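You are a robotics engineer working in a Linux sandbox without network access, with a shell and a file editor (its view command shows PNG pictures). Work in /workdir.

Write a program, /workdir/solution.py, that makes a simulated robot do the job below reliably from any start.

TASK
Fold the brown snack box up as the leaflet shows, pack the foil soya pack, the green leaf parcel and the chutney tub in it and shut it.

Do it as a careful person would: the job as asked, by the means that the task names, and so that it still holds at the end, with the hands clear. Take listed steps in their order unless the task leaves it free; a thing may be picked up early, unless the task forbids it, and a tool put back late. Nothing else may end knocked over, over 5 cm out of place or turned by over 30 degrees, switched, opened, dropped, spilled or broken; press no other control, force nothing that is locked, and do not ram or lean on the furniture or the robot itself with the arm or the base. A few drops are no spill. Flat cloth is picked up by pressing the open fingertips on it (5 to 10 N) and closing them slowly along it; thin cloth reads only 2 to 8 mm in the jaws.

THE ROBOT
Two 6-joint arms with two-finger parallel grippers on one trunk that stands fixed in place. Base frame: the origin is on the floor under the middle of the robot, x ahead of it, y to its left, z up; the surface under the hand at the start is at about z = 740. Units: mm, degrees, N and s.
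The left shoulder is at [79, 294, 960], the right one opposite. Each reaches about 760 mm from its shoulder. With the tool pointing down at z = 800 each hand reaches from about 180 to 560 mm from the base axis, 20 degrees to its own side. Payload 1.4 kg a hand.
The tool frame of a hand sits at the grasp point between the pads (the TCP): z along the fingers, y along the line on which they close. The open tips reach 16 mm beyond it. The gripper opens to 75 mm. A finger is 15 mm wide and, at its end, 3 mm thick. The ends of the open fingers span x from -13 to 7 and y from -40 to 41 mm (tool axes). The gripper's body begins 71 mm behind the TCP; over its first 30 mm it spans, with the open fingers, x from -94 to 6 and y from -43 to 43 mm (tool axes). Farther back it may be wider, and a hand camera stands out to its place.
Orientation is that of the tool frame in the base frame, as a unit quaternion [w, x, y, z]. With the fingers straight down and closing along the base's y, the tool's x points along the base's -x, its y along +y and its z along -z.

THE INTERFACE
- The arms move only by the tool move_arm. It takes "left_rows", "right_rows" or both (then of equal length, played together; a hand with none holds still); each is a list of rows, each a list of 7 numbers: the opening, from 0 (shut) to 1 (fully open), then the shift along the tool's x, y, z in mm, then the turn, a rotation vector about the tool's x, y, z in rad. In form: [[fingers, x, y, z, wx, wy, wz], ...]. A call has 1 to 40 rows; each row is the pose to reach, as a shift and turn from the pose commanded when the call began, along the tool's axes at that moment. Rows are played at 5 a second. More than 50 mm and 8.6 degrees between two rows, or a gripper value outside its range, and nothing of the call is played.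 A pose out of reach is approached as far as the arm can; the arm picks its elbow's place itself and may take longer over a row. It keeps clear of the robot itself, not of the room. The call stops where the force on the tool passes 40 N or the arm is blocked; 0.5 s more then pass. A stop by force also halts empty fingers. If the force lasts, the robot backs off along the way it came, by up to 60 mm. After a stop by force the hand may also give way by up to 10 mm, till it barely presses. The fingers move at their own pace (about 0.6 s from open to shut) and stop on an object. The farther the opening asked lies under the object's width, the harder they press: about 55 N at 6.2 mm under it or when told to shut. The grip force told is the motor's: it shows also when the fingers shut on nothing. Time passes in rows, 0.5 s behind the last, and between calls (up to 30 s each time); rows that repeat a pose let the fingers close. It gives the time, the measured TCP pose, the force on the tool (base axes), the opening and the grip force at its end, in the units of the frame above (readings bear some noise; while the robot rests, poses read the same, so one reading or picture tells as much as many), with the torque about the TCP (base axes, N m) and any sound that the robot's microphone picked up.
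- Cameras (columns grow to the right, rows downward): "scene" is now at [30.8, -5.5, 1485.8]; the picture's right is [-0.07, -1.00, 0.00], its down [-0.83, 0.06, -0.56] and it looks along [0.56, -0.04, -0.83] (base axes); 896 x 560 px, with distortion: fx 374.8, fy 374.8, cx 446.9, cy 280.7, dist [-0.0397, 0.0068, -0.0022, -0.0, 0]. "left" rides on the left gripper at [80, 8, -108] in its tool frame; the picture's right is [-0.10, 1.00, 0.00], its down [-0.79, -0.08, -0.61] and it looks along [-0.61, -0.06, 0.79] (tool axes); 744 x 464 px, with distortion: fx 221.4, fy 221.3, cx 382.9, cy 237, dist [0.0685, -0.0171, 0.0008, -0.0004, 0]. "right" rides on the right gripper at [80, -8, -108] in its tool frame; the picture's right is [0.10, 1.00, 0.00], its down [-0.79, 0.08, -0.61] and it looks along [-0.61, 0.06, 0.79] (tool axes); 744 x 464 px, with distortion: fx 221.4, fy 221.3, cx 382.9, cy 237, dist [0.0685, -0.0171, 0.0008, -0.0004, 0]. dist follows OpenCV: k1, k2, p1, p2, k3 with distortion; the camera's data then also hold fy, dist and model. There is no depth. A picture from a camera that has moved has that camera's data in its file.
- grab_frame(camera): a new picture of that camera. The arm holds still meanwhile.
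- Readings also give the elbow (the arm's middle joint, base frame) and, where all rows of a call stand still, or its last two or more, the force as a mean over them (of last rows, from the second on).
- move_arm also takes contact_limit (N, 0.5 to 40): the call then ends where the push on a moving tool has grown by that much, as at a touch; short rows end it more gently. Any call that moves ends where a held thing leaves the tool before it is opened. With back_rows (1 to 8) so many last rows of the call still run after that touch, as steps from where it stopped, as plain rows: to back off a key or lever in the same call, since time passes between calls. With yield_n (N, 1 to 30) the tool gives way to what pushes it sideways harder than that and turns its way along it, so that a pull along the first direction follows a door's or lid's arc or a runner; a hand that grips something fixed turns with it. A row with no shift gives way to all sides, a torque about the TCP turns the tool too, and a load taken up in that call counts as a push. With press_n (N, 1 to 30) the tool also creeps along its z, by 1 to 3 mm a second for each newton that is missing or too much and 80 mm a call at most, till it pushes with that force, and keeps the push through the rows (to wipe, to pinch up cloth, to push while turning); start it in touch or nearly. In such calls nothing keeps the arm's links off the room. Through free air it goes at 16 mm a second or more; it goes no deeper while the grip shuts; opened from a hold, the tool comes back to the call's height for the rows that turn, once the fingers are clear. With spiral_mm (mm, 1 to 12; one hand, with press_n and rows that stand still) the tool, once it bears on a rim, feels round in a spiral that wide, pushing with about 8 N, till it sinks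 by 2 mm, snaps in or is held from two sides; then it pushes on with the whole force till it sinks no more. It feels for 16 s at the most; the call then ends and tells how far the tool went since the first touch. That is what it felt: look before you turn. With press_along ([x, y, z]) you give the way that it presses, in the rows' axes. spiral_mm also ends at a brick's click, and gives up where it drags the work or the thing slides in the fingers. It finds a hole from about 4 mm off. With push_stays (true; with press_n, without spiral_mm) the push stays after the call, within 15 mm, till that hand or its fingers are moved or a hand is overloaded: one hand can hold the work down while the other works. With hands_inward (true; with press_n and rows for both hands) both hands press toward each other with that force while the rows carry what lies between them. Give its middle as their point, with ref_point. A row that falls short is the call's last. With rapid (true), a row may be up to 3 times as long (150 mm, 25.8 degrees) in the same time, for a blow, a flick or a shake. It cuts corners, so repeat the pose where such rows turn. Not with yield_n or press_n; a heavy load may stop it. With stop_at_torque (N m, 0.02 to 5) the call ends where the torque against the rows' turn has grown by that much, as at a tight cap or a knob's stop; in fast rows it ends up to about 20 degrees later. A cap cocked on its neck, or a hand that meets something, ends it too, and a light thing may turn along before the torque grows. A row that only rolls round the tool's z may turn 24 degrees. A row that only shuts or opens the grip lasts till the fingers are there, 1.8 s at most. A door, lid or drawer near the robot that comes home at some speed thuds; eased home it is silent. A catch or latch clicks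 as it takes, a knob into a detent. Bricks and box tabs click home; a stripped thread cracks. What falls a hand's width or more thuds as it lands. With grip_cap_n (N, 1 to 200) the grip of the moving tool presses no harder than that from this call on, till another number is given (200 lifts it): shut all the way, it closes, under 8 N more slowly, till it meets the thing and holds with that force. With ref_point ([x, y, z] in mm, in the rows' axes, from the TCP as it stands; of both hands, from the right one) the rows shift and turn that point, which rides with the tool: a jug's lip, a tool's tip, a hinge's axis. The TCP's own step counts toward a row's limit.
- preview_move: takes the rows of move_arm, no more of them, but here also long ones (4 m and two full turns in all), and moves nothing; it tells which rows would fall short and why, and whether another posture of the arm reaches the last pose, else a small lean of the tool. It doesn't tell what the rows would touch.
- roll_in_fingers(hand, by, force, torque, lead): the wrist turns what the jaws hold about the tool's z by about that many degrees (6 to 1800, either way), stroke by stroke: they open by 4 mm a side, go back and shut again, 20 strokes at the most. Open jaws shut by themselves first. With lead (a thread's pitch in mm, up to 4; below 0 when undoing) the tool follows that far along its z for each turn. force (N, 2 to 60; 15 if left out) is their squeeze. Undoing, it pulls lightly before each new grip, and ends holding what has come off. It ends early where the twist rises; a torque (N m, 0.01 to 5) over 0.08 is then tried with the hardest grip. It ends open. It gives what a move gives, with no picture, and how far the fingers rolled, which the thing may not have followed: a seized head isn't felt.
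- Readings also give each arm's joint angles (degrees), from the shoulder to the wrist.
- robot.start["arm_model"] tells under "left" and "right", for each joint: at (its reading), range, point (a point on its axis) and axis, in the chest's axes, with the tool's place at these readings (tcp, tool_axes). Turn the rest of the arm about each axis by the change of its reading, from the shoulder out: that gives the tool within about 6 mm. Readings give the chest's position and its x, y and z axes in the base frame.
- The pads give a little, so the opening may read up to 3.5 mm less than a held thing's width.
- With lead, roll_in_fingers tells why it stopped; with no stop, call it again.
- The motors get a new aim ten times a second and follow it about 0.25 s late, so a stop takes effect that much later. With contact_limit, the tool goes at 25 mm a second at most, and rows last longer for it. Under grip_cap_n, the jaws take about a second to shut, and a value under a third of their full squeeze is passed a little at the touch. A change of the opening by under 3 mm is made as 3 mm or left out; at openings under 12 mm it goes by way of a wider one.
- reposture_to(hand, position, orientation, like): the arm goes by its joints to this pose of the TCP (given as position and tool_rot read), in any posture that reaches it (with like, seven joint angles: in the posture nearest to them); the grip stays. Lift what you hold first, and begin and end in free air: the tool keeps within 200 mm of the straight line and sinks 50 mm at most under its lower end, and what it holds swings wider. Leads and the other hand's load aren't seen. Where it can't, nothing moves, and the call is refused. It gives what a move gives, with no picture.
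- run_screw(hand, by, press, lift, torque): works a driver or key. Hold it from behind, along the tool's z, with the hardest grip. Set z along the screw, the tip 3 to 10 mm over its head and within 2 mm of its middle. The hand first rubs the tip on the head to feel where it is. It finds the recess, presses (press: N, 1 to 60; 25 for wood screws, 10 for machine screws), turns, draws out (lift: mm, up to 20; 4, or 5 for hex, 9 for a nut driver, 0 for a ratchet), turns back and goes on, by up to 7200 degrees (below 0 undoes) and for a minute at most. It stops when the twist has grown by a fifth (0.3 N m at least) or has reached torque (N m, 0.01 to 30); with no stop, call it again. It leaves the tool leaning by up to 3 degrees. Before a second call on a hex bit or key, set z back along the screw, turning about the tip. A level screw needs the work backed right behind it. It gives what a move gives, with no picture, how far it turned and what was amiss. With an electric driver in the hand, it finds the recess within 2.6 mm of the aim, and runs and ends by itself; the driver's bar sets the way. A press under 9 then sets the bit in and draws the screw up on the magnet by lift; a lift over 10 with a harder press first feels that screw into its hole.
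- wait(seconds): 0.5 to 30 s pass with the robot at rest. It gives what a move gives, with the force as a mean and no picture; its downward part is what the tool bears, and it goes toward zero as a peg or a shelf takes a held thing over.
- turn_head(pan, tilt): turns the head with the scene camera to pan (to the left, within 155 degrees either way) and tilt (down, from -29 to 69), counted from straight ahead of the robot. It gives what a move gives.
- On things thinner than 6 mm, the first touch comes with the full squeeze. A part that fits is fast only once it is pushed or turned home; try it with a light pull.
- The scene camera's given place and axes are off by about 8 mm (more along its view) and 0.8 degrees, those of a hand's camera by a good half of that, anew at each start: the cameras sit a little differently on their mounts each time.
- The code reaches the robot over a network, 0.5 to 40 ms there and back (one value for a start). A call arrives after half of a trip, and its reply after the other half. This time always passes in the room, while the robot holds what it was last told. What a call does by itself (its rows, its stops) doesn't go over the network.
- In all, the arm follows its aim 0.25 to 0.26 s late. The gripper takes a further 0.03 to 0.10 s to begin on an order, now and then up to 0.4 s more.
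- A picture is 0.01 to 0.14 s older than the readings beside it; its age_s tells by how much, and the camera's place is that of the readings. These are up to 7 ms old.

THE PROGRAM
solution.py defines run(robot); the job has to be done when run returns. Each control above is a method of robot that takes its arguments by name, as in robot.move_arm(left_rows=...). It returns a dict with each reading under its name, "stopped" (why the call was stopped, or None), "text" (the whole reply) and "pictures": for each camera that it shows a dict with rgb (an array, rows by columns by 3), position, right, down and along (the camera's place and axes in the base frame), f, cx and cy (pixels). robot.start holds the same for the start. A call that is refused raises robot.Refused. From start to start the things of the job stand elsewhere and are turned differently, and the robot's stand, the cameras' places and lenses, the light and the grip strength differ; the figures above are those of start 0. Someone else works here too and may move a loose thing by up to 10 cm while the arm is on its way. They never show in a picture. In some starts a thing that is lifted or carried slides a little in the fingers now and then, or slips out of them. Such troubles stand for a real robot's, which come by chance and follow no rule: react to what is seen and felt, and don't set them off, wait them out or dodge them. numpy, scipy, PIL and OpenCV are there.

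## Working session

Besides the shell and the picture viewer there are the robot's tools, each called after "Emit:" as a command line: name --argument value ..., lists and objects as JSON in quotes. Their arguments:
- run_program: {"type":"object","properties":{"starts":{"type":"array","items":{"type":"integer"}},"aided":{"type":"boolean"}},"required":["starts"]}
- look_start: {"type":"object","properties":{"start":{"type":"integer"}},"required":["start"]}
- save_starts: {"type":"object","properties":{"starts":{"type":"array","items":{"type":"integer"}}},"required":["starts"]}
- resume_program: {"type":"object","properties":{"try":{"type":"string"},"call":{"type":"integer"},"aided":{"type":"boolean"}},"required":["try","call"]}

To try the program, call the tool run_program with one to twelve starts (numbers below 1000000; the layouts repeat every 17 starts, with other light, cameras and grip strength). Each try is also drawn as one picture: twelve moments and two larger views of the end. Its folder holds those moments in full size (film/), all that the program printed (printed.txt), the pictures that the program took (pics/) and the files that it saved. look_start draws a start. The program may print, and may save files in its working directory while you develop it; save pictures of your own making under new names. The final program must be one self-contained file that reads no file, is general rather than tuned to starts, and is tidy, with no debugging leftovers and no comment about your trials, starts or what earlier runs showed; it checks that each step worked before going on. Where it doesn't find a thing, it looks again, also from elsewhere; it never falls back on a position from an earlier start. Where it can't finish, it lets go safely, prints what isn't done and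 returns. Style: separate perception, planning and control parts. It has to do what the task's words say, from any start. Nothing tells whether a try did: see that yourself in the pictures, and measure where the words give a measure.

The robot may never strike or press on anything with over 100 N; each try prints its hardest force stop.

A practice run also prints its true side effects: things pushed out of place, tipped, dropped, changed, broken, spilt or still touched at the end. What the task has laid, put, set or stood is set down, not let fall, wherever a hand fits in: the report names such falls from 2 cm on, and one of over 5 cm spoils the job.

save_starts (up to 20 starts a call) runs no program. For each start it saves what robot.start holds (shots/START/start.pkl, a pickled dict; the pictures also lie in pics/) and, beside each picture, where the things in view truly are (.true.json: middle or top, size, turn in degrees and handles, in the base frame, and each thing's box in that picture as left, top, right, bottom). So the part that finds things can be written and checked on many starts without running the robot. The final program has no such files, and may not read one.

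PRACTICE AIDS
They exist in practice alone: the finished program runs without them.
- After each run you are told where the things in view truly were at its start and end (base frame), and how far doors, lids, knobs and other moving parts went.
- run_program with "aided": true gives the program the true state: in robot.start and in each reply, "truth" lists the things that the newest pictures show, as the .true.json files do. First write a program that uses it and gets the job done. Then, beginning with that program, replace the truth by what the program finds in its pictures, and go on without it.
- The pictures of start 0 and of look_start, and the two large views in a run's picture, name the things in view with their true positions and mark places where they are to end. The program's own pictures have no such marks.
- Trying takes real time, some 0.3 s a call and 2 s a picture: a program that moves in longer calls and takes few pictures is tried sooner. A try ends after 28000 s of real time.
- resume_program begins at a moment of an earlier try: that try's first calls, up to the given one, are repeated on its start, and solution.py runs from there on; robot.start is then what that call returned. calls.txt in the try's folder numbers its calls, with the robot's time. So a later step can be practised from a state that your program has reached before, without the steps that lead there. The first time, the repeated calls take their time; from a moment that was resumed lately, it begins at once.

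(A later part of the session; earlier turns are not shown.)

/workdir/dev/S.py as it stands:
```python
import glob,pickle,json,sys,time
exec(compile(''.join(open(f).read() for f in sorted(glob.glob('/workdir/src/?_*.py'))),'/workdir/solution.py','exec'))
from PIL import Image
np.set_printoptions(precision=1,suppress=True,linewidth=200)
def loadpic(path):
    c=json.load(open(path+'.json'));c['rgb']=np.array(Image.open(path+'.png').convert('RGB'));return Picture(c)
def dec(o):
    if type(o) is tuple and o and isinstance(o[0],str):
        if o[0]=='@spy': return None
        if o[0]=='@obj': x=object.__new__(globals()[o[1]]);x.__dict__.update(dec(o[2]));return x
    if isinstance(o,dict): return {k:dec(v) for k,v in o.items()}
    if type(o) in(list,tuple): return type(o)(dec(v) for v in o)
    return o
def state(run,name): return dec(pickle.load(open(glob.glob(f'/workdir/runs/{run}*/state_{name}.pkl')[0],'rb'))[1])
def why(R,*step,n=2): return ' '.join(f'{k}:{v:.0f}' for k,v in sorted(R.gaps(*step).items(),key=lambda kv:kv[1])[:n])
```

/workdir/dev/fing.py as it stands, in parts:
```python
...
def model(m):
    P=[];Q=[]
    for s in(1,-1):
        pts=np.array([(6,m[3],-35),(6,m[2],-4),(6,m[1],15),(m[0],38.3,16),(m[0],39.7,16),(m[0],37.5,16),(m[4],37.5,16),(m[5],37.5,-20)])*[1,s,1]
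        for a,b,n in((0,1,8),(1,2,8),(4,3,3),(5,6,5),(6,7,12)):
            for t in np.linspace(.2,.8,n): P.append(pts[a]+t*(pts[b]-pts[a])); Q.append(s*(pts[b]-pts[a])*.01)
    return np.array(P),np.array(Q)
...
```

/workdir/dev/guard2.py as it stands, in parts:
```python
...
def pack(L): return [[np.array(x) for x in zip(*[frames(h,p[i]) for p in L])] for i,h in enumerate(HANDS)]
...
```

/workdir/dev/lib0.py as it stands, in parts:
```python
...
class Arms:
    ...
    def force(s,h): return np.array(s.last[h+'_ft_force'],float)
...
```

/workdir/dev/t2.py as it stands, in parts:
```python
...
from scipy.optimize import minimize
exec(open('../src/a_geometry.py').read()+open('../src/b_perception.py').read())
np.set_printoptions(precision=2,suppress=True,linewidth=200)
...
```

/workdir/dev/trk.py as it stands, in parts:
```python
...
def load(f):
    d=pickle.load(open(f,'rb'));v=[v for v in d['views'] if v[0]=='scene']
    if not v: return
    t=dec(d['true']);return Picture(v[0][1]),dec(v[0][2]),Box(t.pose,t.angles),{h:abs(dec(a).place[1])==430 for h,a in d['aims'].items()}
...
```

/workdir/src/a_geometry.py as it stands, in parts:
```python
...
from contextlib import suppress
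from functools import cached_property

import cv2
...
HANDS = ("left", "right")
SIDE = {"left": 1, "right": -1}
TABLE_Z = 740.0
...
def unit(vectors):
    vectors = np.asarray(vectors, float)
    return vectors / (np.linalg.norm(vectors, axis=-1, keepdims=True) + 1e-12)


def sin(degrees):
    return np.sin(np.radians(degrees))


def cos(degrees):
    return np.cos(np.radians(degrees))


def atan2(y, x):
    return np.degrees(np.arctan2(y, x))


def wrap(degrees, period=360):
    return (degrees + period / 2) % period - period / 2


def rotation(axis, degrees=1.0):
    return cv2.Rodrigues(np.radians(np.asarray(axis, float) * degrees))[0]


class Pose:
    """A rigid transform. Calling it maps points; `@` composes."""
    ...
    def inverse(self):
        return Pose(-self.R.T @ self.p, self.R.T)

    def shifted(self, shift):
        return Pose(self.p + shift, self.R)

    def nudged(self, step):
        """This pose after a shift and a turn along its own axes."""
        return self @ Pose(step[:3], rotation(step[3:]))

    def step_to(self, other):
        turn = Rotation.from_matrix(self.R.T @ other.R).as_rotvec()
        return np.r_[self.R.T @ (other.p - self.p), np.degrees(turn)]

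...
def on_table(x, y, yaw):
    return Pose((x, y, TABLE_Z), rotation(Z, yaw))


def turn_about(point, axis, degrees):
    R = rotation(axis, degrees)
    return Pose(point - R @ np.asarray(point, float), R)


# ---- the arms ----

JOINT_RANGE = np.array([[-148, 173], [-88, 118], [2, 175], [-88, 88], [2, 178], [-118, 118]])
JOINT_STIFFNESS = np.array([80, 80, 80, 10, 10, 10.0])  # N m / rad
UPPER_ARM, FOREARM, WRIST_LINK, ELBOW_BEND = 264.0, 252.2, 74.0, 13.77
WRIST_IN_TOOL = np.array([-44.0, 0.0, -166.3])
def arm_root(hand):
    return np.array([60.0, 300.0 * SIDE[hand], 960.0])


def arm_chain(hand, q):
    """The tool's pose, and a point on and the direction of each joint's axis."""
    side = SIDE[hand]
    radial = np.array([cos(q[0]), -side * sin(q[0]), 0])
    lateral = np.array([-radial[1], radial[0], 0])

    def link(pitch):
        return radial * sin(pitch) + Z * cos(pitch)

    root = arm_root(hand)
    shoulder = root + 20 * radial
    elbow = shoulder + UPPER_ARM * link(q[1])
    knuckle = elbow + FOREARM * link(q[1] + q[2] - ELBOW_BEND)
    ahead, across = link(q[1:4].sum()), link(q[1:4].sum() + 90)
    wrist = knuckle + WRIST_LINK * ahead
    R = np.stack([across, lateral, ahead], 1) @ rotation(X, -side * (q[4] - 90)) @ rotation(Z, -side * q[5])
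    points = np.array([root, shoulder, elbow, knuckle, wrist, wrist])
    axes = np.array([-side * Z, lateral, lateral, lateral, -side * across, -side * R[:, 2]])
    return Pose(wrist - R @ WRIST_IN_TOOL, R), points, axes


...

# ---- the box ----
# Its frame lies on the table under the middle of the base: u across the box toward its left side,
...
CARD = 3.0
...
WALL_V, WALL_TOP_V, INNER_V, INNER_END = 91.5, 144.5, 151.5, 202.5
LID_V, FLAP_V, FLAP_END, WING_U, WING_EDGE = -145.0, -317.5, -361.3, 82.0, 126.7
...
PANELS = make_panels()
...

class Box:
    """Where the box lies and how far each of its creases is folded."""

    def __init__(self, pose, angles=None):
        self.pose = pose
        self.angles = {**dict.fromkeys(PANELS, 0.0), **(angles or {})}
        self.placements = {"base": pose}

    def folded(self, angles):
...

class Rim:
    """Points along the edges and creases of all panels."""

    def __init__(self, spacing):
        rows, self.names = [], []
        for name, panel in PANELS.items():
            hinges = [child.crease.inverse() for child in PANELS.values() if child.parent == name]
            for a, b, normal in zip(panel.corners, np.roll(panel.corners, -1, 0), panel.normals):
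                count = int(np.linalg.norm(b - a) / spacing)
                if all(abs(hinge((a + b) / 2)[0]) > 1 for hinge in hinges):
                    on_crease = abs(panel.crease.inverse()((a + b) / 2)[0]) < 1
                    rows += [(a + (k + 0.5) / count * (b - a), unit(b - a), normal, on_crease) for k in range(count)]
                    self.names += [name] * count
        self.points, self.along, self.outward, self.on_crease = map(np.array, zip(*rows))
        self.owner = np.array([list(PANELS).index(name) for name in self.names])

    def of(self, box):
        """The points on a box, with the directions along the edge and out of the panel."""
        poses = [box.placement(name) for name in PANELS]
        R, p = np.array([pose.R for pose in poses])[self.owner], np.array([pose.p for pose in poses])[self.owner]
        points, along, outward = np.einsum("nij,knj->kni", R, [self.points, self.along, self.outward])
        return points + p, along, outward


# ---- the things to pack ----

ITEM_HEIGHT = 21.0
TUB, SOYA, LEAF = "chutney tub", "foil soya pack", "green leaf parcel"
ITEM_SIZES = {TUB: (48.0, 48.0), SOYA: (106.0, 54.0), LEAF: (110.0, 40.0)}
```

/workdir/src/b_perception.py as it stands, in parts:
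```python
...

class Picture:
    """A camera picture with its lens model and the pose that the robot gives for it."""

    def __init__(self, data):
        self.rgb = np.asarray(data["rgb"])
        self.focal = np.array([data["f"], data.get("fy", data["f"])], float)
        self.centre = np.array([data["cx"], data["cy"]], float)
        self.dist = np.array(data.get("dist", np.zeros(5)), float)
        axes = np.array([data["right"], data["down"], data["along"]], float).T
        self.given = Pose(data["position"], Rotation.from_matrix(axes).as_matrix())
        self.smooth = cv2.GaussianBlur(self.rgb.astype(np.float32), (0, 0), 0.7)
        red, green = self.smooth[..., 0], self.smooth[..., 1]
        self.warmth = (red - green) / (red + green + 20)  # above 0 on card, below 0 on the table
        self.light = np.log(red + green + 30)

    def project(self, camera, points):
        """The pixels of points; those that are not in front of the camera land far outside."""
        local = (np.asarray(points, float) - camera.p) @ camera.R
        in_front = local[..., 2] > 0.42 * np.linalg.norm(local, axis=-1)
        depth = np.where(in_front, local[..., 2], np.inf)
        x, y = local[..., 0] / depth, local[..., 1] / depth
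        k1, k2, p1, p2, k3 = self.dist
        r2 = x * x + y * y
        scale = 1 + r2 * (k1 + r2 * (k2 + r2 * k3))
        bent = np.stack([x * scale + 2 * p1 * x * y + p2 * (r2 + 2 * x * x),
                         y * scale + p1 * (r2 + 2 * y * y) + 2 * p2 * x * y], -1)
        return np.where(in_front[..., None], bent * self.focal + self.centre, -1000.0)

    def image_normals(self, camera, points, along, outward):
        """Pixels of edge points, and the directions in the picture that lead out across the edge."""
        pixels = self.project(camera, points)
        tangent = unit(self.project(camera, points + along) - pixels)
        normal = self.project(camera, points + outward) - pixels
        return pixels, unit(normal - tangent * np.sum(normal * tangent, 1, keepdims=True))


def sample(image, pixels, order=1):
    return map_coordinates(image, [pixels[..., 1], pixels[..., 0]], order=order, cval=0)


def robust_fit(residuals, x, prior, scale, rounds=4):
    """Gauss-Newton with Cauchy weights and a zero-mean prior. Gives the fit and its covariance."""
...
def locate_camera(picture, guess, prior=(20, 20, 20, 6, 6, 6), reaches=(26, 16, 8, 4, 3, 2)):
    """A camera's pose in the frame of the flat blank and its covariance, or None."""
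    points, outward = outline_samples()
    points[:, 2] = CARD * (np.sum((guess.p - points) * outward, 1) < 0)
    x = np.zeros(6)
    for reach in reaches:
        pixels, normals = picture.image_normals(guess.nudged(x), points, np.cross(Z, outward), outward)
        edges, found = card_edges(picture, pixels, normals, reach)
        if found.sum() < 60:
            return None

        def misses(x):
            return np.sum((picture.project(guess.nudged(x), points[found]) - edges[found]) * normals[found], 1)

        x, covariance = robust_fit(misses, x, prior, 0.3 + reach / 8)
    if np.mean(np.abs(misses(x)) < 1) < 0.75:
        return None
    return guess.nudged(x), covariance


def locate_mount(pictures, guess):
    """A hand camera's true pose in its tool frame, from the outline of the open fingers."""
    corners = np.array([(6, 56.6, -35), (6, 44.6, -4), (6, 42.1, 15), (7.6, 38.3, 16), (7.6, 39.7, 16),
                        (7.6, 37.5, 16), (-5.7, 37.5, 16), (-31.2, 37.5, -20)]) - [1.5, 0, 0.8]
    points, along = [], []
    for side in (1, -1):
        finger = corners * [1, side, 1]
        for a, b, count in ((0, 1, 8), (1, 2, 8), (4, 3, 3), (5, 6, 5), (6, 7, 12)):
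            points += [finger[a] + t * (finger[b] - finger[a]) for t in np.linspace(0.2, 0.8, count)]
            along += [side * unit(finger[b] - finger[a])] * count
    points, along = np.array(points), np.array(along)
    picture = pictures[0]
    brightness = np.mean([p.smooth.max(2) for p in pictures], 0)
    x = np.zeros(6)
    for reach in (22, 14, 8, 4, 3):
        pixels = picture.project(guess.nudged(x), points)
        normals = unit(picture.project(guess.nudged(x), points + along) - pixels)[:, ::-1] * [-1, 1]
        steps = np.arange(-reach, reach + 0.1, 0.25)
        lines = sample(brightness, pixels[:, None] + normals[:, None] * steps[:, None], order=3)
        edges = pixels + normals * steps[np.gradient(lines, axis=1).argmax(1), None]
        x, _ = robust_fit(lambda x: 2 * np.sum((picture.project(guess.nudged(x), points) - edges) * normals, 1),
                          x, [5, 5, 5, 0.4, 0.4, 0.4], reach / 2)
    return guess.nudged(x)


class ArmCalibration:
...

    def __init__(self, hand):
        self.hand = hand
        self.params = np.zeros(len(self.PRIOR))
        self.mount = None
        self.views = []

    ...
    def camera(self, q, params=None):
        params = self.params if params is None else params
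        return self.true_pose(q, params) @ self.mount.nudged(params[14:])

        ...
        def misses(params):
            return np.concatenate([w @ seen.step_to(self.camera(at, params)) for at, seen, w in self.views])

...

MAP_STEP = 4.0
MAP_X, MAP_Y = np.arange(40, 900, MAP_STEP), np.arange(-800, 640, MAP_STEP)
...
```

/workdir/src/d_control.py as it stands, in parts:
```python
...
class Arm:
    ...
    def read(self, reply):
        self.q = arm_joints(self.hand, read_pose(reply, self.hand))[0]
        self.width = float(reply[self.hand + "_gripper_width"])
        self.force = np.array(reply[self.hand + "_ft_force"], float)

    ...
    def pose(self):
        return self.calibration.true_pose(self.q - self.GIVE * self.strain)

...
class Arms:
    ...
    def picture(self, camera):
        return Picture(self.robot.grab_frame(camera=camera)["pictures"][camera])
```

View /workdir/pics/a.png

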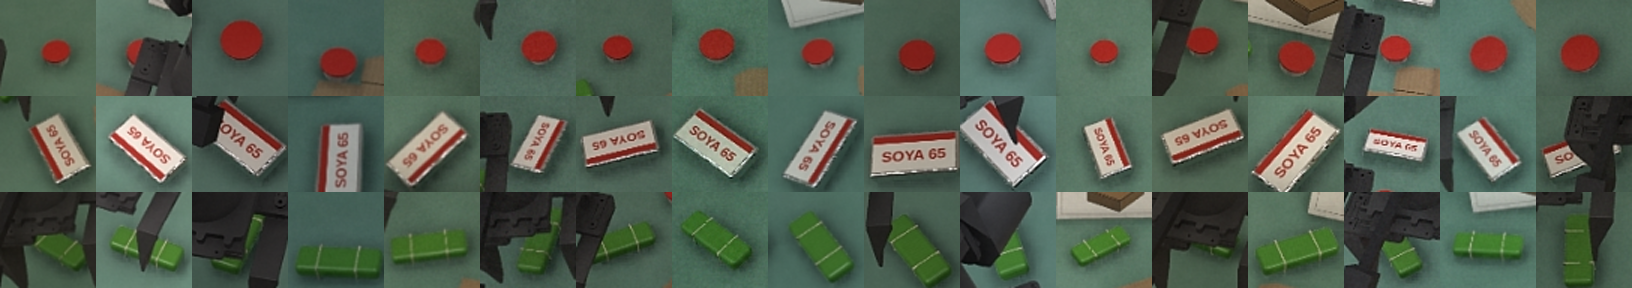

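View /workdir/pics/b.png

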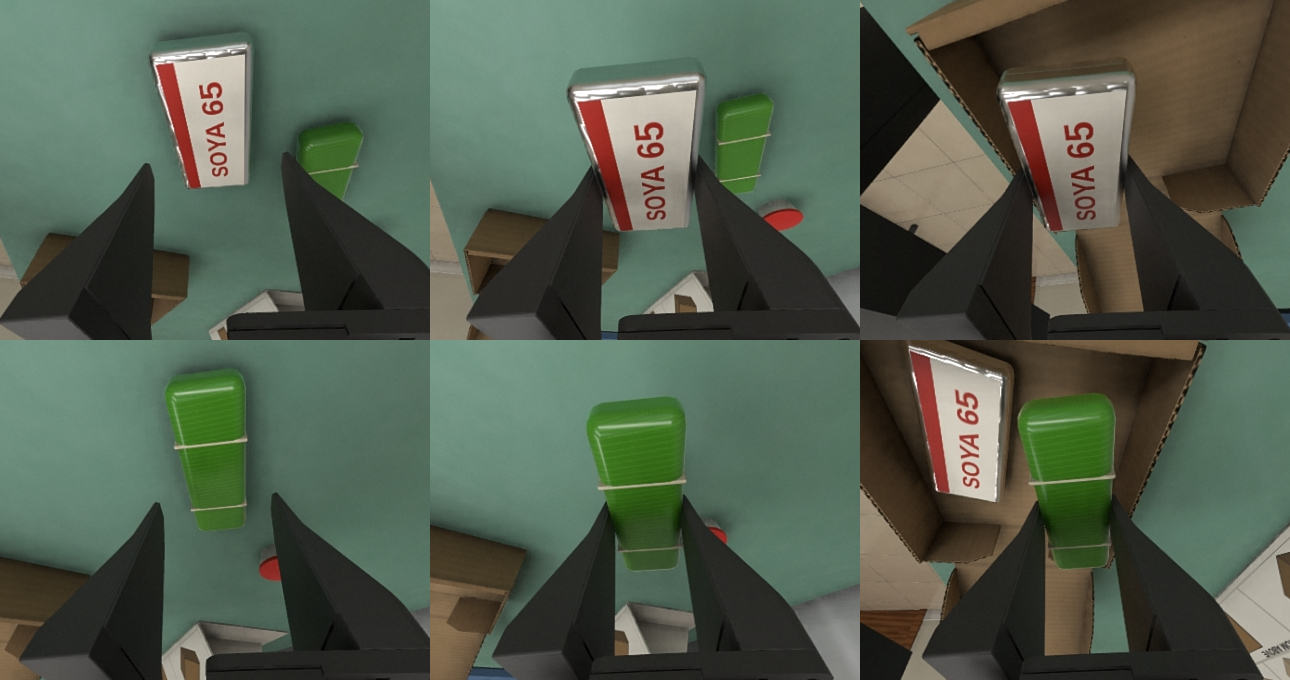

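View /workdir/pics/c.png

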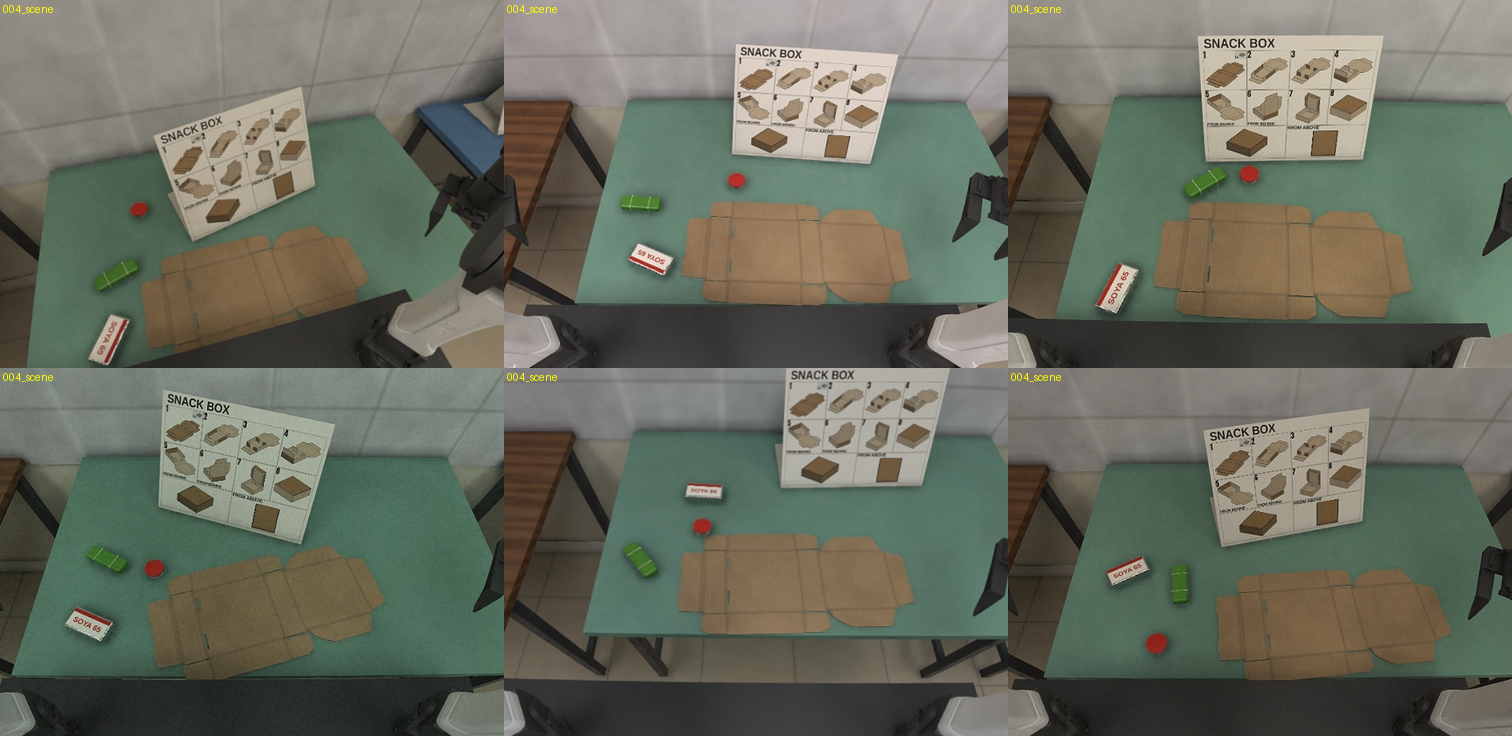

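```bash
cd /workdir; cp -r src dev/old_src; python - <<'E'
import re
s=open('src/a_geometry.py').read()
def rep(a,b):
    global s
    assert s.count(a)==1,a
    s=s.replace(a,b)
def between(a,b,new):
    global s
    i=s.index(a);j=s.index(b,i) if b else len(s);s=s[:i]+new+s[j:]
rep("from functools import cached_property\n","from functools import cached_property, lru_cache\nfrom itertools import product\n")
rep('''def sin(degrees):''','''def dot(first, second):
    return np.sum(first * second, -1, keepdims=True)


def sin(degrees):''')
rep('''def atan2(y, x):''','''def acos(ratio):
    return np.degrees(np.arccos(np.clip(ratio, -1, 1)))


def atan2(y, x):''')
rep('''# ---- the arms ----
''','''class Block:
    """A cuboid, given by the pose of its middle and its size."""

    def __init__(self, pose, size):
        self.pose, self.size = pose, np.array(size, float)

    def distances(self, points):
        """Below 0 for points inside."""
        outside = np.abs(self.pose.inverse()(points)) - self.size / 2
        return np.linalg.norm(np.maximum(outside, 0), axis=-1) + np.minimum(outside.max(-1), 0)

    @property
    def outline(self):
        return self.pose(self.size / 2 * list(product((-1, -0.5, 0, 0.5, 1), (-1, 0, 1), [0])))


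# ---- the arms ----
# These functions take one pose or a stack of them.
''')
between('def arm_chain(','# ---- the box ----','''def arm_chain(hand, joints):
    """The tool's pose, and a point on and the direction of each joint's axis."""
    side, q = SIDE[hand], np.transpose(joints)[..., None]
    radial, lateral = X * cos(q[0]) - side * Y * sin(q[0]), Y * cos(q[0]) + side * X * sin(q[0])

    def link(pitch):
        return radial * sin(pitch) + Z * cos(pitch)

    shoulder = arm_root(hand) + 20 * radial
    elbow = shoulder + UPPER_ARM * link(q[1])
    knuckle = elbow + FOREARM * link(q[1] + q[2] - ELBOW_BEND)
    ahead, across = link(q[1] + q[2] + q[3]), link(q[1] + q[2] + q[3] + 90)
    wrist = knuckle + WRIST_LINK * ahead
    swing, roll = side * (90 - q[4]), -side * q[5]
    sideways, fingers = lateral * cos(swing) + ahead * sin(swing), ahead * cos(swing) - lateral * sin(swing)
    R = np.stack([across * cos(roll) + sideways * sin(roll), sideways * cos(roll) - across * sin(roll), fingers], -1)
    points = np.stack(np.broadcast_arrays(arm_root(hand), shoulder, elbow, knuckle, wrist, wrist), -2)
    axes = np.stack(np.broadcast_arrays(-side * Z, lateral, lateral, lateral, -side * across, -side * fingers), -2)
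    return Pose(wrist - R @ WRIST_IN_TOOL, R), points, axes


def arm_joints(hand, tool, offsets=0.0):
    """The joint readings for a tool pose, and how far they stay inside the arm's limits."""
    side = SIDE[hand]
    wrist = tool.p + tool.R @ WRIST_IN_TOOL - arm_root(hand)
    heading = atan2(wrist[..., 1:2], wrist[..., :1])
    radial, lateral = X * cos(heading) + Y * sin(heading), Y * cos(heading) - X * sin(heading)
    fingers = tool.R[..., 2]
    pitch = atan2(dot(fingers, radial), fingers[..., 2:]) % 360
    reach, height = dot(wrist, radial) - WRIST_LINK * sin(pitch) - 20, wrist[..., 2:] - WRIST_LINK * cos(pitch)
    span = np.hypot(reach, height)
    shoulder = 90 - atan2(height, reach) - acos((UPPER_ARM**2 + span**2 - FOREARM**2) / (2 * UPPER_ARM * span))
    elbow = 180 + ELBOW_BEND - acos((UPPER_ARM**2 + FOREARM**2 - span**2) / (2 * UPPER_ARM * FOREARM))
    across = radial * cos(pitch) - Z * sin(pitch)
    q = np.concatenate([-side * heading, shoulder, elbow, pitch - shoulder - elbow,
                        90 + side * (90 - acos(dot(fingers, lateral))),
                        side * atan2(dot(across, tool.R[..., 1]), dot(across, tool.R[..., 0]))], -1) - offsets
    margins = [q - JOINT_RANGE[:, 0], JOINT_RANGE[:, 1] - q, (UPPER_ARM + FOREARM - span) / 2]
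    return q, np.concatenate(margins, -1).min(-1)


def load_strain(hand, joints, point, force, moment):
    """The degrees by which the joints give when a point of the tool exerts a force and a moment (N m)."""
    tool, points, axes = arm_chain(hand, joints)
    place = tool.p + (tool.R @ point[..., None])[..., 0]
    moments = np.cross(place[..., None, :] - points, force[..., None, :]) / 1000 + moment[..., None, :]
    return np.degrees(np.sum(moments * axes, -1) / JOINT_STIFFNESS)


''')
between('class Box:','class Rim:','''@lru_cache(maxsize=20000)
def folded_panel(name, angles):
    """A panel's placement, planes and corners in the box's frame, for the creases from it down to the base."""
    panel, placement = PANELS[name], Pose()
    if panel.parent:
        fold = turn_about(panel.crease(CARD / 2 * Z), -panel.crease.R[:, 1], angles[0])
        placement = folded_panel(panel.parent, angles[1:])[0] @ fold
    normals = panel.planes[:, :3] @ placement.R.T
    return placement, np.c_[normals, panel.planes[:, 3] - normals @ placement.p], placement(panel.corners)


class Box:
    """Where the box lies and how far each of its creases is folded."""

    def __init__(self, pose, angles=None):
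        self.pose = pose
        self.angles = {**dict.fromkeys(PANELS, 0.0), **(angles or {})}

    def folded(self, angles):
        return Box(self.pose, {**self.angles, **angles})

    def moved(self, pose):
        return Box(pose, self.angles)

    def lineage(self, name):
        return () if name == "base" else (self.angles[name], *self.lineage(PANELS[name].parent))

    def placement(self, name):
        """Maps points of the flat blank on this panel to where they are now."""
        return self.pose @ folded_panel(name, self.lineage(name))[0]

    def crease(self, name, along=0.0):
        """The frame of a panel's crease, fixed to its parent: x outward, y along it, z to the inside."""
        return self.placement(PANELS[name].parent) @ PANELS[name].crease @ Pose(along * Y)

    def corners(self, name):
        return self.placement(name)(PANELS[name].corners)

    @cached_property
    def parts(self):
        return [folded_panel(name, self.lineage(name)) for name in PANELS]

    @cached_property
    def raised(self):
        """For each panel, whether it stands off the table."""
        return np.array([corners[:, 2].max() > 8 for _, _, corners in self.parts])

    def offsets(self, points):
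        """For each panel and point: its height over the panel, then how far it is beyond each edge."""
        planes = np.array([planes for _, planes, _ in self.parts])
        return planes[..., :3] @ self.pose.inverse()(points).T + planes[..., 3:]

    def distances(self, points):
        """From each panel to each point."""
        offsets = self.offsets(points)
        return np.hypot(offsets[:, 0], np.maximum(offsets[:, 1:].max(1), 0)) - CARD / 2


''')
between('        poses = [box.placement(name) for name in PANELS]','# ---- the things to pack','''        R = box.pose.R @ np.array([placement.R for placement, _, _ in box.parts])
        p = box.pose([placement.p for placement, _, _ in box.parts])
        points, along, outward = np.einsum("nij,knj->kni", R[self.owner], [self.points, self.along, self.outward])
        return points + p[self.owner], along, outward


''')
between('ITEM_HEIGHT = 21.0',None,'''ITEM_HEIGHT = 21.0
TUB, SOYA, LEAF = "chutney tub", "foil soya pack", "green leaf parcel"
ITEM_SIZES = {TUB: (48.0, 48.0), SOYA: (106.0, 54.0), LEAF: (110.0, 40.0)}


class Item(Block):
    """One of the things to pack. Its foot is the pose under its middle, x along its length."""

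    def __init__(self, name, foot):
        super().__init__(foot.shifted(ITEM_HEIGHT / 2 * Z), (*ITEM_SIZES[name], ITEM_HEIGHT))
        self.name, self.foot, self.width = name, foot, ITEM_SIZES[name][1]
''')
open('src/a_geometry.py','w').write(s)
E
cd dev; python - <<'E'
from S import *
old={};exec(open('old_src/a_geometry.py').read(),old)
g=np.random.default_rng(0);Q=g.uniform(JOINT_RANGE[:,0]*.3+JOINT_RANGE.mean(1)*.7,JOINT_RANGE[:,1]*.3+JOINT_RANGE.mean(1)*.7,(20,6))
for h in HANDS:
    T,P,A=arm_chain(h,Q);print(max(np.abs(old['arm_chain'](h,q)[0].R-T.R[k]).max()+np.abs(old['arm_chain'](h,q)[0].p-T.p[k]).max()+np.abs(old['arm_chain'](h,q)[2]-A[k]).max() for k,q in enumerate(Q)),np.abs(arm_joints(h,T)[0]-Q).max(),arm_joints(h,arm_chain(h,Q[0])[0]),old['arm_joints'](h,arm_chain(h,Q[0])[0]))
p=loadpic('../runs/012_start13/pics/004_scene')
from scipy.optimize import least_squares
px=np.array([[397.5,221],[593,219],[387.5,66],[619,65]])
def f(x):
    P=on_table(*x[:3])@Pose(R=rotation(Y,x[3]));return (p.project(p.given,P([[0,x[4]/2,0],[0,-x[4]/2,0],[0,x[4]/2,x[5]],[0,-x[4]/2,x[5]]]))-px).ravel()
r=least_squares(f,[600,-100,0,20,400,300]);print(r.x,r.fun)
E
```

```text
5.695444116327053e-14 8.526512829121202e-14 (array([ 25.7,   0.8,  64.7, -25.5, 106.5,  29.2]), np.float64(25.03838322732608)) (array([ 25.7,   0.8,  64.7, -25.5, 106.5,  29.2]), np.float64(25.038383227326307))
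5.695444116327053e-14 8.526512829121202e-14 (array([ 25.7,   0.8,  64.7, -25.5, 106.5,  29.2]), np.float64(25.03838322732608)) (array([ 25.7,   0.8,  64.7, -25.5, 106.5,  29.2]), np.float64(25.038383227326307))
[ 600.8 -103.2    0.8   29.6  417.2  298.3] [ 0.1 -0.1  0.   0.  -0.1 -0.  -0.   0. ]
```

```bash
cd /workdir; python - <<'E'
s=open('src/b_perception.py').read()
def rep(a,b):
    global s
    assert s.count(a)==1,a
    s=s.replace(a,b)
def between(a,b,new):
    global s
    i=s.index(a);j=s.index(b,i) if b else len(s);s=s[:i]+new+s[j:]
between('class Picture:','        in_front = local','''class Picture:
    """A camera picture with its lens model. Without a better pose, it takes the one the robot gives."""

    def __init__(self, data, camera=None):
        self.focal = np.array([data["f"], data.get("fy", data["f"])], float)
        self.centre = np.array([data["cx"], data["cy"]], float)
        self.dist = np.array(data.get("dist", np.zeros(5)), float)
        axes = np.array([data["right"], data["down"], data["along"]], float).T
        self.camera = camera or Pose(data["position"], Rotation.from_matrix(axes).as_matrix())
        self.rgb = cv2.GaussianBlur(np.asarray(data["rgb"], np.float32), (0, 0), 0.7)
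        red, green = self.rgb[..., 0], self.rgb[..., 1]
        self.warmth = (red - green) / (red + green + 20)  # above 0 on card, below 0 on the table
        self.light = np.log(red + green + 30)

    @cached_property
    def masks(self):
        red, green, blue = np.moveaxis(self.rgb, 2, 0)
        leaf = (green > 1.25 * red) & (green > 1.7 * blue)
        table = (self.warmth < -0.06) & (blue < 1.1 * green) & (green > 40) & ~leaf
        pale = (self.warmth > -0.05) & (blue > 0.73 * red) & (green > 1.3 * np.median(np.r_[green[table], 100]))
        card = (self.warmth > 0.055) & (self.warmth < 0.25) & ~pale
        return {"leaf": leaf, "table": table, "pale": pale, "card": card, "red": self.warmth > 0.25}

    def shows(self, colour, points):
        """Whether the picture has this colour at each point."""
        return sample(self.masks[colour].astype(np.float32), self.project(points)) > 0.5

    def project(self, points, camera=None):
        """The pixels of points; those that are not in front of the camera land far outside."""
        local = (camera or self.camera).inverse()(points)
''')
between('    def image_normals(','def sample(','''    def image_normals(self, points, along, outward, camera=None):
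        """Pixels of edge points, and the directions in the picture that lead out across the edge."""
        pixels, ahead, beside = self.project([points, points + along, points + outward], camera)
        tangent, normal = unit(ahead - pixels), beside - pixels
        return pixels, unit(normal - tangent * dot(normal, tangent))


''')
rep("picture.image_normals(guess.nudged(x), points, np.cross(Z, outward), outward)","picture.image_normals(points, np.cross(Z, outward), outward, guess.nudged(x))")
rep("picture.project(guess.nudged(x), points[found])","picture.project(points[found], guess.nudged(x))")
rep("pixels = picture.project(guess.nudged(x), points)","pixels = picture.project(points, guess.nudged(x))")
rep("picture.project(guess.nudged(x), points + along)","picture.project(points + along, guess.nudged(x))")
rep("(picture.project(guess.nudged(x), points) - edges)","(picture.project(points, guess.nudged(x)) - edges)")
rep("p.smooth.max(2)","p.rgb.max(2)")
rep("""    def __init__(self, hand):
        self.hand = hand
        self.params = np.zeros(len(self.PRIOR))
        self.mount = None
""","""    def __init__(self, hand, mount):
        self.hand, self.mount = hand, mount
        self.params = np.zeros(len(self.PRIOR))
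""")
between('MAP_STEP = 4.0',None,'''def disc(diameter):
    return cv2.getStructuringElement(cv2.MORPH_ELLIPSE, (int(diameter) | 1,) * 2)


def contours(mask):
    """The outlines of a mask's patches, the largest first."""
    found = cv2.findContours(mask.astype(np.uint8), cv2.RETR_EXTERNAL, cv2.CHAIN_APPROX_NONE)[0]
    return sorted(found, key=cv2.contourArea, reverse=True)


class TopView:
    """A picture as seen from straight above, for things at one height over the table."""

    STEP, CORNER = 1.5, np.array([100.0, -850.0])

    def __init__(self, picture, height=0.0):
        self.picture = picture
        cells = np.stack(np.meshgrid(np.arange(560), np.arange(1000)), -1)
        self.points = np.insert(self.CORNER + self.STEP * cells, 2, TABLE_Z + height, axis=-1)

    def mask(self, colour):
        return self.picture.shows(colour, self.points)

    def cleaned(self, mask, widest_gap, least_width):
        mask = cv2.morphologyEx(mask.astype(np.uint8), cv2.MORPH_CLOSE, disc(widest_gap / self.STEP))
        return cv2.morphologyEx(mask, cv2.MORPH_OPEN, disc(least_width / self.STEP)) > 0

    def outlines(self, mask):
        return [np.float32(self.CORNER + self.STEP * contour[:, 0]) for contour in contours(mask)]


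def enclosing_rectangle(outline):
    """The pose (x along its length), length and width of the least rectangle round an outline."""
    middle, (first, second), yaw = cv2.minAreaRect(outline)
    return on_table(*middle, wrap(yaw + 90 * (first < second), 180)), max(first, second), min(first, second)


def find_table(picture):
    """The space over and under the table's top, or None."""
    view = TopView(picture)
    patches = [patch for patch in view.outlines(view.cleaned(view.mask("table"), 0, 15)) if cv2.contourArea(patch) > 3e4]
    if not patches:
        return None
    pose, length, width = enclosing_rectangle(np.vstack(patches))
    return Block(pose, (length, width, 1000))


def find_leaflet(picture, table):
    """The leaflet's board, which leans back from its lower edge; or None."""
    view = TopView(picture)
    patches = view.outlines(view.cleaned(view.mask("pale") & (table.distances(view.points) < 0), 12, 0))
    if not patches or cv2.contourArea(patches[0]) < 1e4:
        return None
    hull = cv2.approxPolyDP(cv2.convexHull(patches[0]), 5, True)[:, 0]
    left, right = max(zip(hull, np.roll(hull, -1, 0)), key=lambda edge: edge[0][1] - edge[1][1])
    board = on_table(*(left + right) / 2, atan2(*(left - right)[::-1]) - 90) @ Pose(R=rotation(Y, 30))
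    return Block(board @ Pose((70, 0, 150)), (150, np.linalg.norm(left - right) + 20, 320))


def find_blank(picture, table):
    """The rough pose of the flat blank, or None."""
    view = TopView(picture)
    patches = view.outlines(view.cleaned(view.mask("card") & (table.distances(view.points) < 5), 12, 20))
    if not patches or cv2.contourArea(patches[0]) < 8e4:
        return None
    middle, _, _ = enclosing_rectangle(patches[0])
    return on_table(*middle.p[:2], wrap(middle.yaw - 90, 180)) @ Pose(-(INNER_END + FLAP_END) / 2 * Y)


def find_items(picture, table):
    """The things to pack that the picture shows whole, by name."""
    view = TopView(picture, 17.0)
    red = view.mask("red")
    lid = view.cleaned(red, 0, 22)
    label = (view.mask("pale") | red) & ~cv2.dilate(lid.astype(np.uint8), disc(5)).astype(bool)
    masks = {TUB: lid, SOYA: view.cleaned(label, 10, 12), LEAF: view.cleaned(view.mask("leaf"), 12, 12)}
    items = {}
    for name, mask in masks.items():
        for pose, *size in map(enclosing_rectangle, view.outlines(mask)):
            if np.abs(np.subtract(size, ITEM_SIZES[name])).max() < 20 and table.distances(pose.p) < 0:
                items.setdefault(name, Item(name, on_table(*pose.p[:2], 0) if name == TUB else pose))
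    return items


class BoxView:
    """Compares a model of the box with one picture."""

    RIM = Rim(6.0)

    def __init__(self, picture):
        self.picture = picture
        over_table = np.zeros(picture.warmth.shape, np.uint8)
        patches = [patch for patch in contours(picture.masks["table"]) if cv2.contourArea(patch) > 1500]
        if patches:
            cv2.fillConvexPoly(over_table, cv2.convexHull(np.vstack(patches)), 1)
        self.evidence = np.where(picture.masks["pale"], -1, np.clip((picture.warmth - 0.01) / 0.07, -1, over_table))

    def cover(self, box):
        """The area of card less the area of table within the box's silhouette."""
        silhouette = np.zeros(self.evidence.shape, np.uint8)
        corners = box.pose([np.resize(corners, (6, 3)) for _, _, corners in box.parts])
        for panel, pixels in zip(PANELS.values(), self.picture.project(corners)):
            if pixels.min() > -1000:
                cv2.fillConvexPoly(silhouette, np.int32(16 * pixels[:len(panel.corners)]), 1, shift=4)
        left, top, width, height = cv2.boundingRect(silhouette)
        window = np.s_[top:top + height, left:left + width]
        return np.sum(self.evidence[window] * silhouette[window])

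    def visible_edges(self, box):
        """Which points of the rim the camera sees, their pixels and their normals in the picture."""
        points, along, outward = self.RIM.of(box)
        at_point, at_camera = box.offsets(points), box.offsets([self.picture.camera.p])
        share = at_point[:, :1] / (at_point[:, :1] - at_camera[:, :1] + 1e-9)
        crossing = (at_point + share * (at_camera - at_point))[:, 1:].max(1)
        hidden = (share[:, 0] > 0) & (share[:, 0] < 1) & (np.abs(at_point[:, 0]) > 2) & (crossing < 1)
        flat = np.array([box.angles[name] < 25 for name in PANELS])[self.RIM.owner]
        seen = ~(hidden.any(0) | (flat & self.RIM.on_crease))
        return seen, *self.picture.image_normals(points[seen], along[seen], outward[seen])

    def edge_strength(self, pixels, normals, reach):
        """Steps along each normal, and how much the picture looks like an edge of card there."""
        steps = np.arange(-reach - 1, reach + 1.1, 0.5)
        line = pixels[:, None] + normals[:, None] * steps[:, None]
        warmth, light = sample(self.picture.warmth, line), sample(self.picture.light, line)
        cooling = np.maximum(warmth[:, :-4] - warmth[:, 4:], 0)
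        return steps[2:-2], np.hypot(cooling / 0.07, (light[:, :-4] - light[:, 4:]) / 0.2)

    def agreement(self, box):
        """For each visible point of the rim: above 0 where the picture bears it out."""
        steps, strength = self.edge_strength(*self.visible_edges(box)[1:], 1.5)
        return np.max(np.tanh(strength**2) * (1 - (steps / 2.5)**2), 1) - 0.3

    def edge_misses(self, box, reach):
        """Finds the edges near the box's rim. Gives a function that tells by how much a box misses them."""
        seen, pixels, normals = self.visible_edges(box)
        steps, strength = self.edge_strength(pixels, normals, reach)
        weights = (strength / (strength.max(1, keepdims=True) + 1e-9))**6 + 1e-9
        weights *= np.abs(steps - steps[strength.argmax(1), None]) < 1.3
        edges = pixels + normals * (weights @ steps / weights.sum(1))[:, None]
        trust = np.clip(strength.max(1) - 0.4, 0, 1)
        return lambda other: trust * dot(self.picture.project(self.RIM.of(other)[0][seen]) - edges, normals)[:, 0]


class BoxTracker:
    """Fits the pose and the creases of the box to pictures from several cameras."""

    MOVES = np.array([[x, y, 0, 0, 0, turn / 3] for x, y, turn in np.vstack([np.eye(3), -np.eye(3)])])

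    def __init__(self, pictures):
        self.views = [BoxView(picture) for picture in pictures]

    def cover(self, box):
        return sum(view.cover(box) for view in self.views)

    def agreement(self, box):
        return np.concatenate([view.agreement(box) for view in self.views])

    def score(self, box):
        return self.cover(box) / 8 + self.agreement(box).sum()

    def slide_to_fit(self, box, steps):
        for step in steps:
            while True:
                best = max([box] + [box.moved(box.pose.nudged(step * move)) for move in self.MOVES], key=self.cover)
                if best is box:
                    break
                box = best
        return box

    def refine(self, box, free, reaches):
        def changed(x):
            return Box(box.pose.nudged([x[0], x[1], 0, 0, 0, x[2]]),
                       {**box.angles, **{name: box.angles[name] + turn for name, turn in zip(free, x[3:])}})

        x = np.zeros(3 + len(free))
        for reach in reaches:
            measures = [view.edge_misses(changed(x), reach) for view in self.views]
            x, _ = robust_fit(lambda x: np.concatenate([misses(changed(x)) for misses in measures]),
                              x, [10, 10, 4] + [4] * len(free), 0.3 + reach / 6, rounds=2)
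        return changed(x)

    def track(self, box, doubts=()):
        """The box as it is now, from what it should be. Each doubt lists angles that some creases may have."""
        for measure, steps in ((self.cover, (32, 16, 8)), (self.cover, (8, 4, 2)), (self.score, ())):
            for guesses in doubts:
                box = max([box] + [box.folded(angles) for angles in guesses], key=measure)
            box = self.refine(self.slide_to_fit(box, steps), [], (3,))
        return self.refine(box, [name for guesses in doubts for name in guesses[0]], (3, 2, 1.5))
''')
open('src/b_perception.py','w').write(s)
E
cd dev; cat > p1.py <<'E'
from S import *
for f in ['002_start4','012_start1','012_start13','012_start7','013_start14','013_start31','014_start16','021_start6']:
    p=loadpic(f'../runs/{f}/pics/004_scene');s=int(f.split('start')[1])%17;T={}
    for cam in('scene','left','right'):
        for t in json.load(open(f'../shots/{s}/pics/000_{cam}.true.json'))['things']: T[t['name']]=t
    t0=time.time();tb=find_table(p);lf=find_leaflet(p,tb);b0=find_blank(p,tb);b=BoxTracker([p]).track(Box(b0)).pose
    t=T['brown snack box'];B=on_table(*t['centre'][:2],t['yaw']+180)
    c=locate_camera(p,b.inverse()@p.camera,(8,8,8,.8,.8,1.5),(10,6,4,2,2))[0];p.camera=B@c
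    I=find_items(p,tb);o=tb.outline
    print(s,'tab',o[:,:2].min(0).round(),o[:,:2].max(0).round(),'leaf',lf.pose((-70,0,-150))[:2].round(),round(lf.pose.yaw),round(lf.size[1]),'blank',b0.step_to(b)[[0,1,5]],b.step_to(B)[[0,1,5]],*[np.r_[(I[n].foot.p-T[n]['centre'])[:2],wrap(I[n].foot.yaw-T[n]['yaw'],180)*(n!=TUB)] if n in I else n for n in ITEM_SIZES],round(time.time()-t0,1))
E
python p1.py
```

```text
4 tab [ 148. -799.] [846. 421.] leaf [ 516. -223.] 14 412 blank [-12.1  -2.4   0.5] [ 1.8 -6.5  0.5] [-0.8  1.5 -0. ] [-1.3 -0.9 -1. ] [-5.  -1.4  0.6] 0.6
1 tab [ 185. -784.] [883. 400.] leaf [ 630. -176.] -5 430 blank [ 0.7 -0.4  0.2] [ 1.7 -2.4  0.4] [0.5 1.2 0. ] [-1.4 -0.8  0.2] [-5.1 -1.6  0.4] 0.5
13 tab [ 143. -792.] [842. 411.] leaf [ 606. -122.] 1 395 blank [-0.4 -0.9 -0.1] [ 8.1 -3.3  0.6] [1.  0.5 0. ] [ 1.4 -0.2 -0.4] [-4.  -1.8 -0.7] 0.5Traceback (most recent call last):
  File "/workdir/dev/p1.py", line 6, in <module>
    t0=time.time();tb=find_table(p);lf=find_leaflet(p,tb);b0=find_blank(p,tb);b=BoxTracker([p]).track(Box(b0)).pose
                                                                                ~~~~~~~~~~~~~~~~~~~~~^^^^^^^^^
  File "/workdir/solution.py", line 723, in track
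    w, x, y, z = reply[hand + "_tool_rot"]
                              ^^^^^^^^^^^^
  File "/workdir/solution.py", line 700, in slide_to_fit
    seen = (sight @ [-0.61, 0, 0.79] > 0.62) & (sight @ [0.79, 0, 0.61] > -0.1) & (sight[:, 0] < 0.08)
                                          ^^^^^^^^^^^^^^^
AttributeError: 'NoneType' object has no attribute 'nudged'
```

```bash
cd /workdir; cat > dev/ed.py <<'E'
class F:
    def __init__(f,name): f.path=[p for p in __import__('glob').glob(f'/workdir/src/{name}*.py')+['/workdir/dev/'+name]][0];f.s=open(f.path).read()
    def __enter__(f): return f
    def __exit__(f,t,*a):
        if t is None: open(f.path,'w').write(f.s)
    def rep(f,a,b):
        assert f.s.count(a)==1,(f.s.count(a),a)
        f.s=f.s.replace(a,b)
    def between(f,a,b,new):
        assert f.s.count(a)==1,(f.s.count(a),a)
        i=f.s.index(a);j=f.s.index(b,i) if b else len(f.s);f.s=f.s[:i]+new+f.s[j:]
E
cd dev; python - <<'E'
from ed import F
with F('b') as f:
    f.rep('''it takes the one the robot gives."""
''','''it takes the one the robot gives."""

    TABLE_COLOUR = np.float32([80, 104, 88])  # light and colour cast are scaled to give this
''')
    f.between('        self.rgb = cv2.Gauss','        red, green = self.rgb','''        rgb = cv2.GaussianBlur(np.asarray(data["rgb"], np.float32), (0, 0), 0.7)
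        greenish = (rgb[..., 1] > np.max(rgb * [1.14, 0, 1], 2) + 3) & (rgb[..., 2] > 0.65 * rgb[..., 1])
        self.rgb = rgb * self.TABLE_COLOUR / np.median(rgb[greenish], 0) if greenish.mean() > 0.02 else rgb
''')
    f.rep("(green > 1.3 * np.median(np.r_[green[table], 100]))","(green > 120)")
    f.between('    view = TopView(picture, 17.0)','            if np.abs(np.subtract','''    tops, middles = TopView(picture, ITEM_HEIGHT - 2), TopView(picture, ITEM_HEIGHT / 2)
    red = tops.mask("red")
    lid = tops.cleaned(red, 0, 22)
    label = (tops.mask("pale") | red) & (cv2.dilate(lid.astype(np.uint8), disc(5)) == 0)
    masks = {TUB: lid, SOYA: tops.cleaned(label, 10, 12), LEAF: middles.cleaned(middles.mask("leaf"), 12, 12)}
    items = {}
    for name, mask in masks.items():
        for pose, *size in map(enclosing_rectangle, tops.outlines(mask)):
''')
with F('p1.py') as f:
    f.rep("from S import *","from S import *\nims=[]")
    f.s+="""    m=p.masks;ims.append((m['table'][...,None]*[0,90,90]+m['card'][...,None]*[160,110,0]+m['pale'][...,None]*[255,255,255]+m['red'][...,None]*[255,0,0]+m['leaf'][...,None]*[0,255,0]).clip(0,255).astype(np.uint8)[40:480:2,120:860:2])
Image.fromarray(np.vstack([np.hstack(ims[:4]),np.hstack(ims[4:])])).save('../pics/a.png')
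"""
E
python p1.py
```

```text
4 tab [ 148. -799.] [846. 421.] leaf [ 513. -211.] 13 442 blank [-12.7  -2.4   0.8] [ 1.8 -6.5  0.5] [-2.2  0.8 -0. ] [-2.  -0.9 -0.5] [-1.6  0.8  1.3] 0.6
1 tab [ 185. -784.] [883. 400.] leaf [ 626. -175.] -5 433 blank [ 0.6 -0.5  0.1] [ 1.7 -2.5  0.4] [-1.   1.2  0. ] [-2.1 -0.9  0.1] [-0.9  0.8  2.1] 0.5
13 tab [ 144. -792.] [842. 411.] leaf [ 603. -102.] 1 436 blank [-0.4 -0.9 -0.1] [ 8.1 -3.3  0.6] [-0.5  0.5  0. ] [ 0.7 -1.5 -0.4] [ 0.6 -0.7 -1.1] 0.5
7 tab [ 188. -706.] [914. 520.] leaf [628.  33.] -19 452 blank [ 0.1 -3.8 -0.5] [-6.7  1.8  0.1] [ 0.  -0.7  0. ] [-1.1 -1.1 -0.2] [ 1.1 -0.3  0.4] 0.5
14 tab [ 280. -850.] [938. 352.] leaf [ 766. -344.] 4 447 blank [-2.8 -1.2 -0.2] [ 1.7  8.5 -1.1] [ 0.2 -1.8 -0. ] [-0.8 -2.7 -0.6] [ 2.4 -2.1  0.1] 0.5
14 tab [ 284. -848.] [938. 372.] leaf [ 765. -342.] 2 415 blank [-3.8 -3.  -0.2] [-4.8 -9.9  0. ] [-0.1 -2.9 -0. ] [-0.9 -3.3 -0.1] [ 2.8 -2.3 -0.4] 0.5
16 tab [ 191. -714.] [874. 454.] leaf [ 593. -133.] 12 425 blank [ 2.3  0.1 -0.6] [ -1.1 -17.3   0.3] [-2.6 -1.4 -0. ] [-3.8 -0.3  0.5] [-1.7  0.2  0.5] 0.5
6 tab [ 241. -740.] [938. 461.] leaf [ 704. -225.] 8 437 blank [-0.1  1.   0.7] [ -0.3 -12.4  -0.5] [-2.  1. -0.] [-1.  -1.4 -0.3] [-1.6  0.2 -0.6] 0.5
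```

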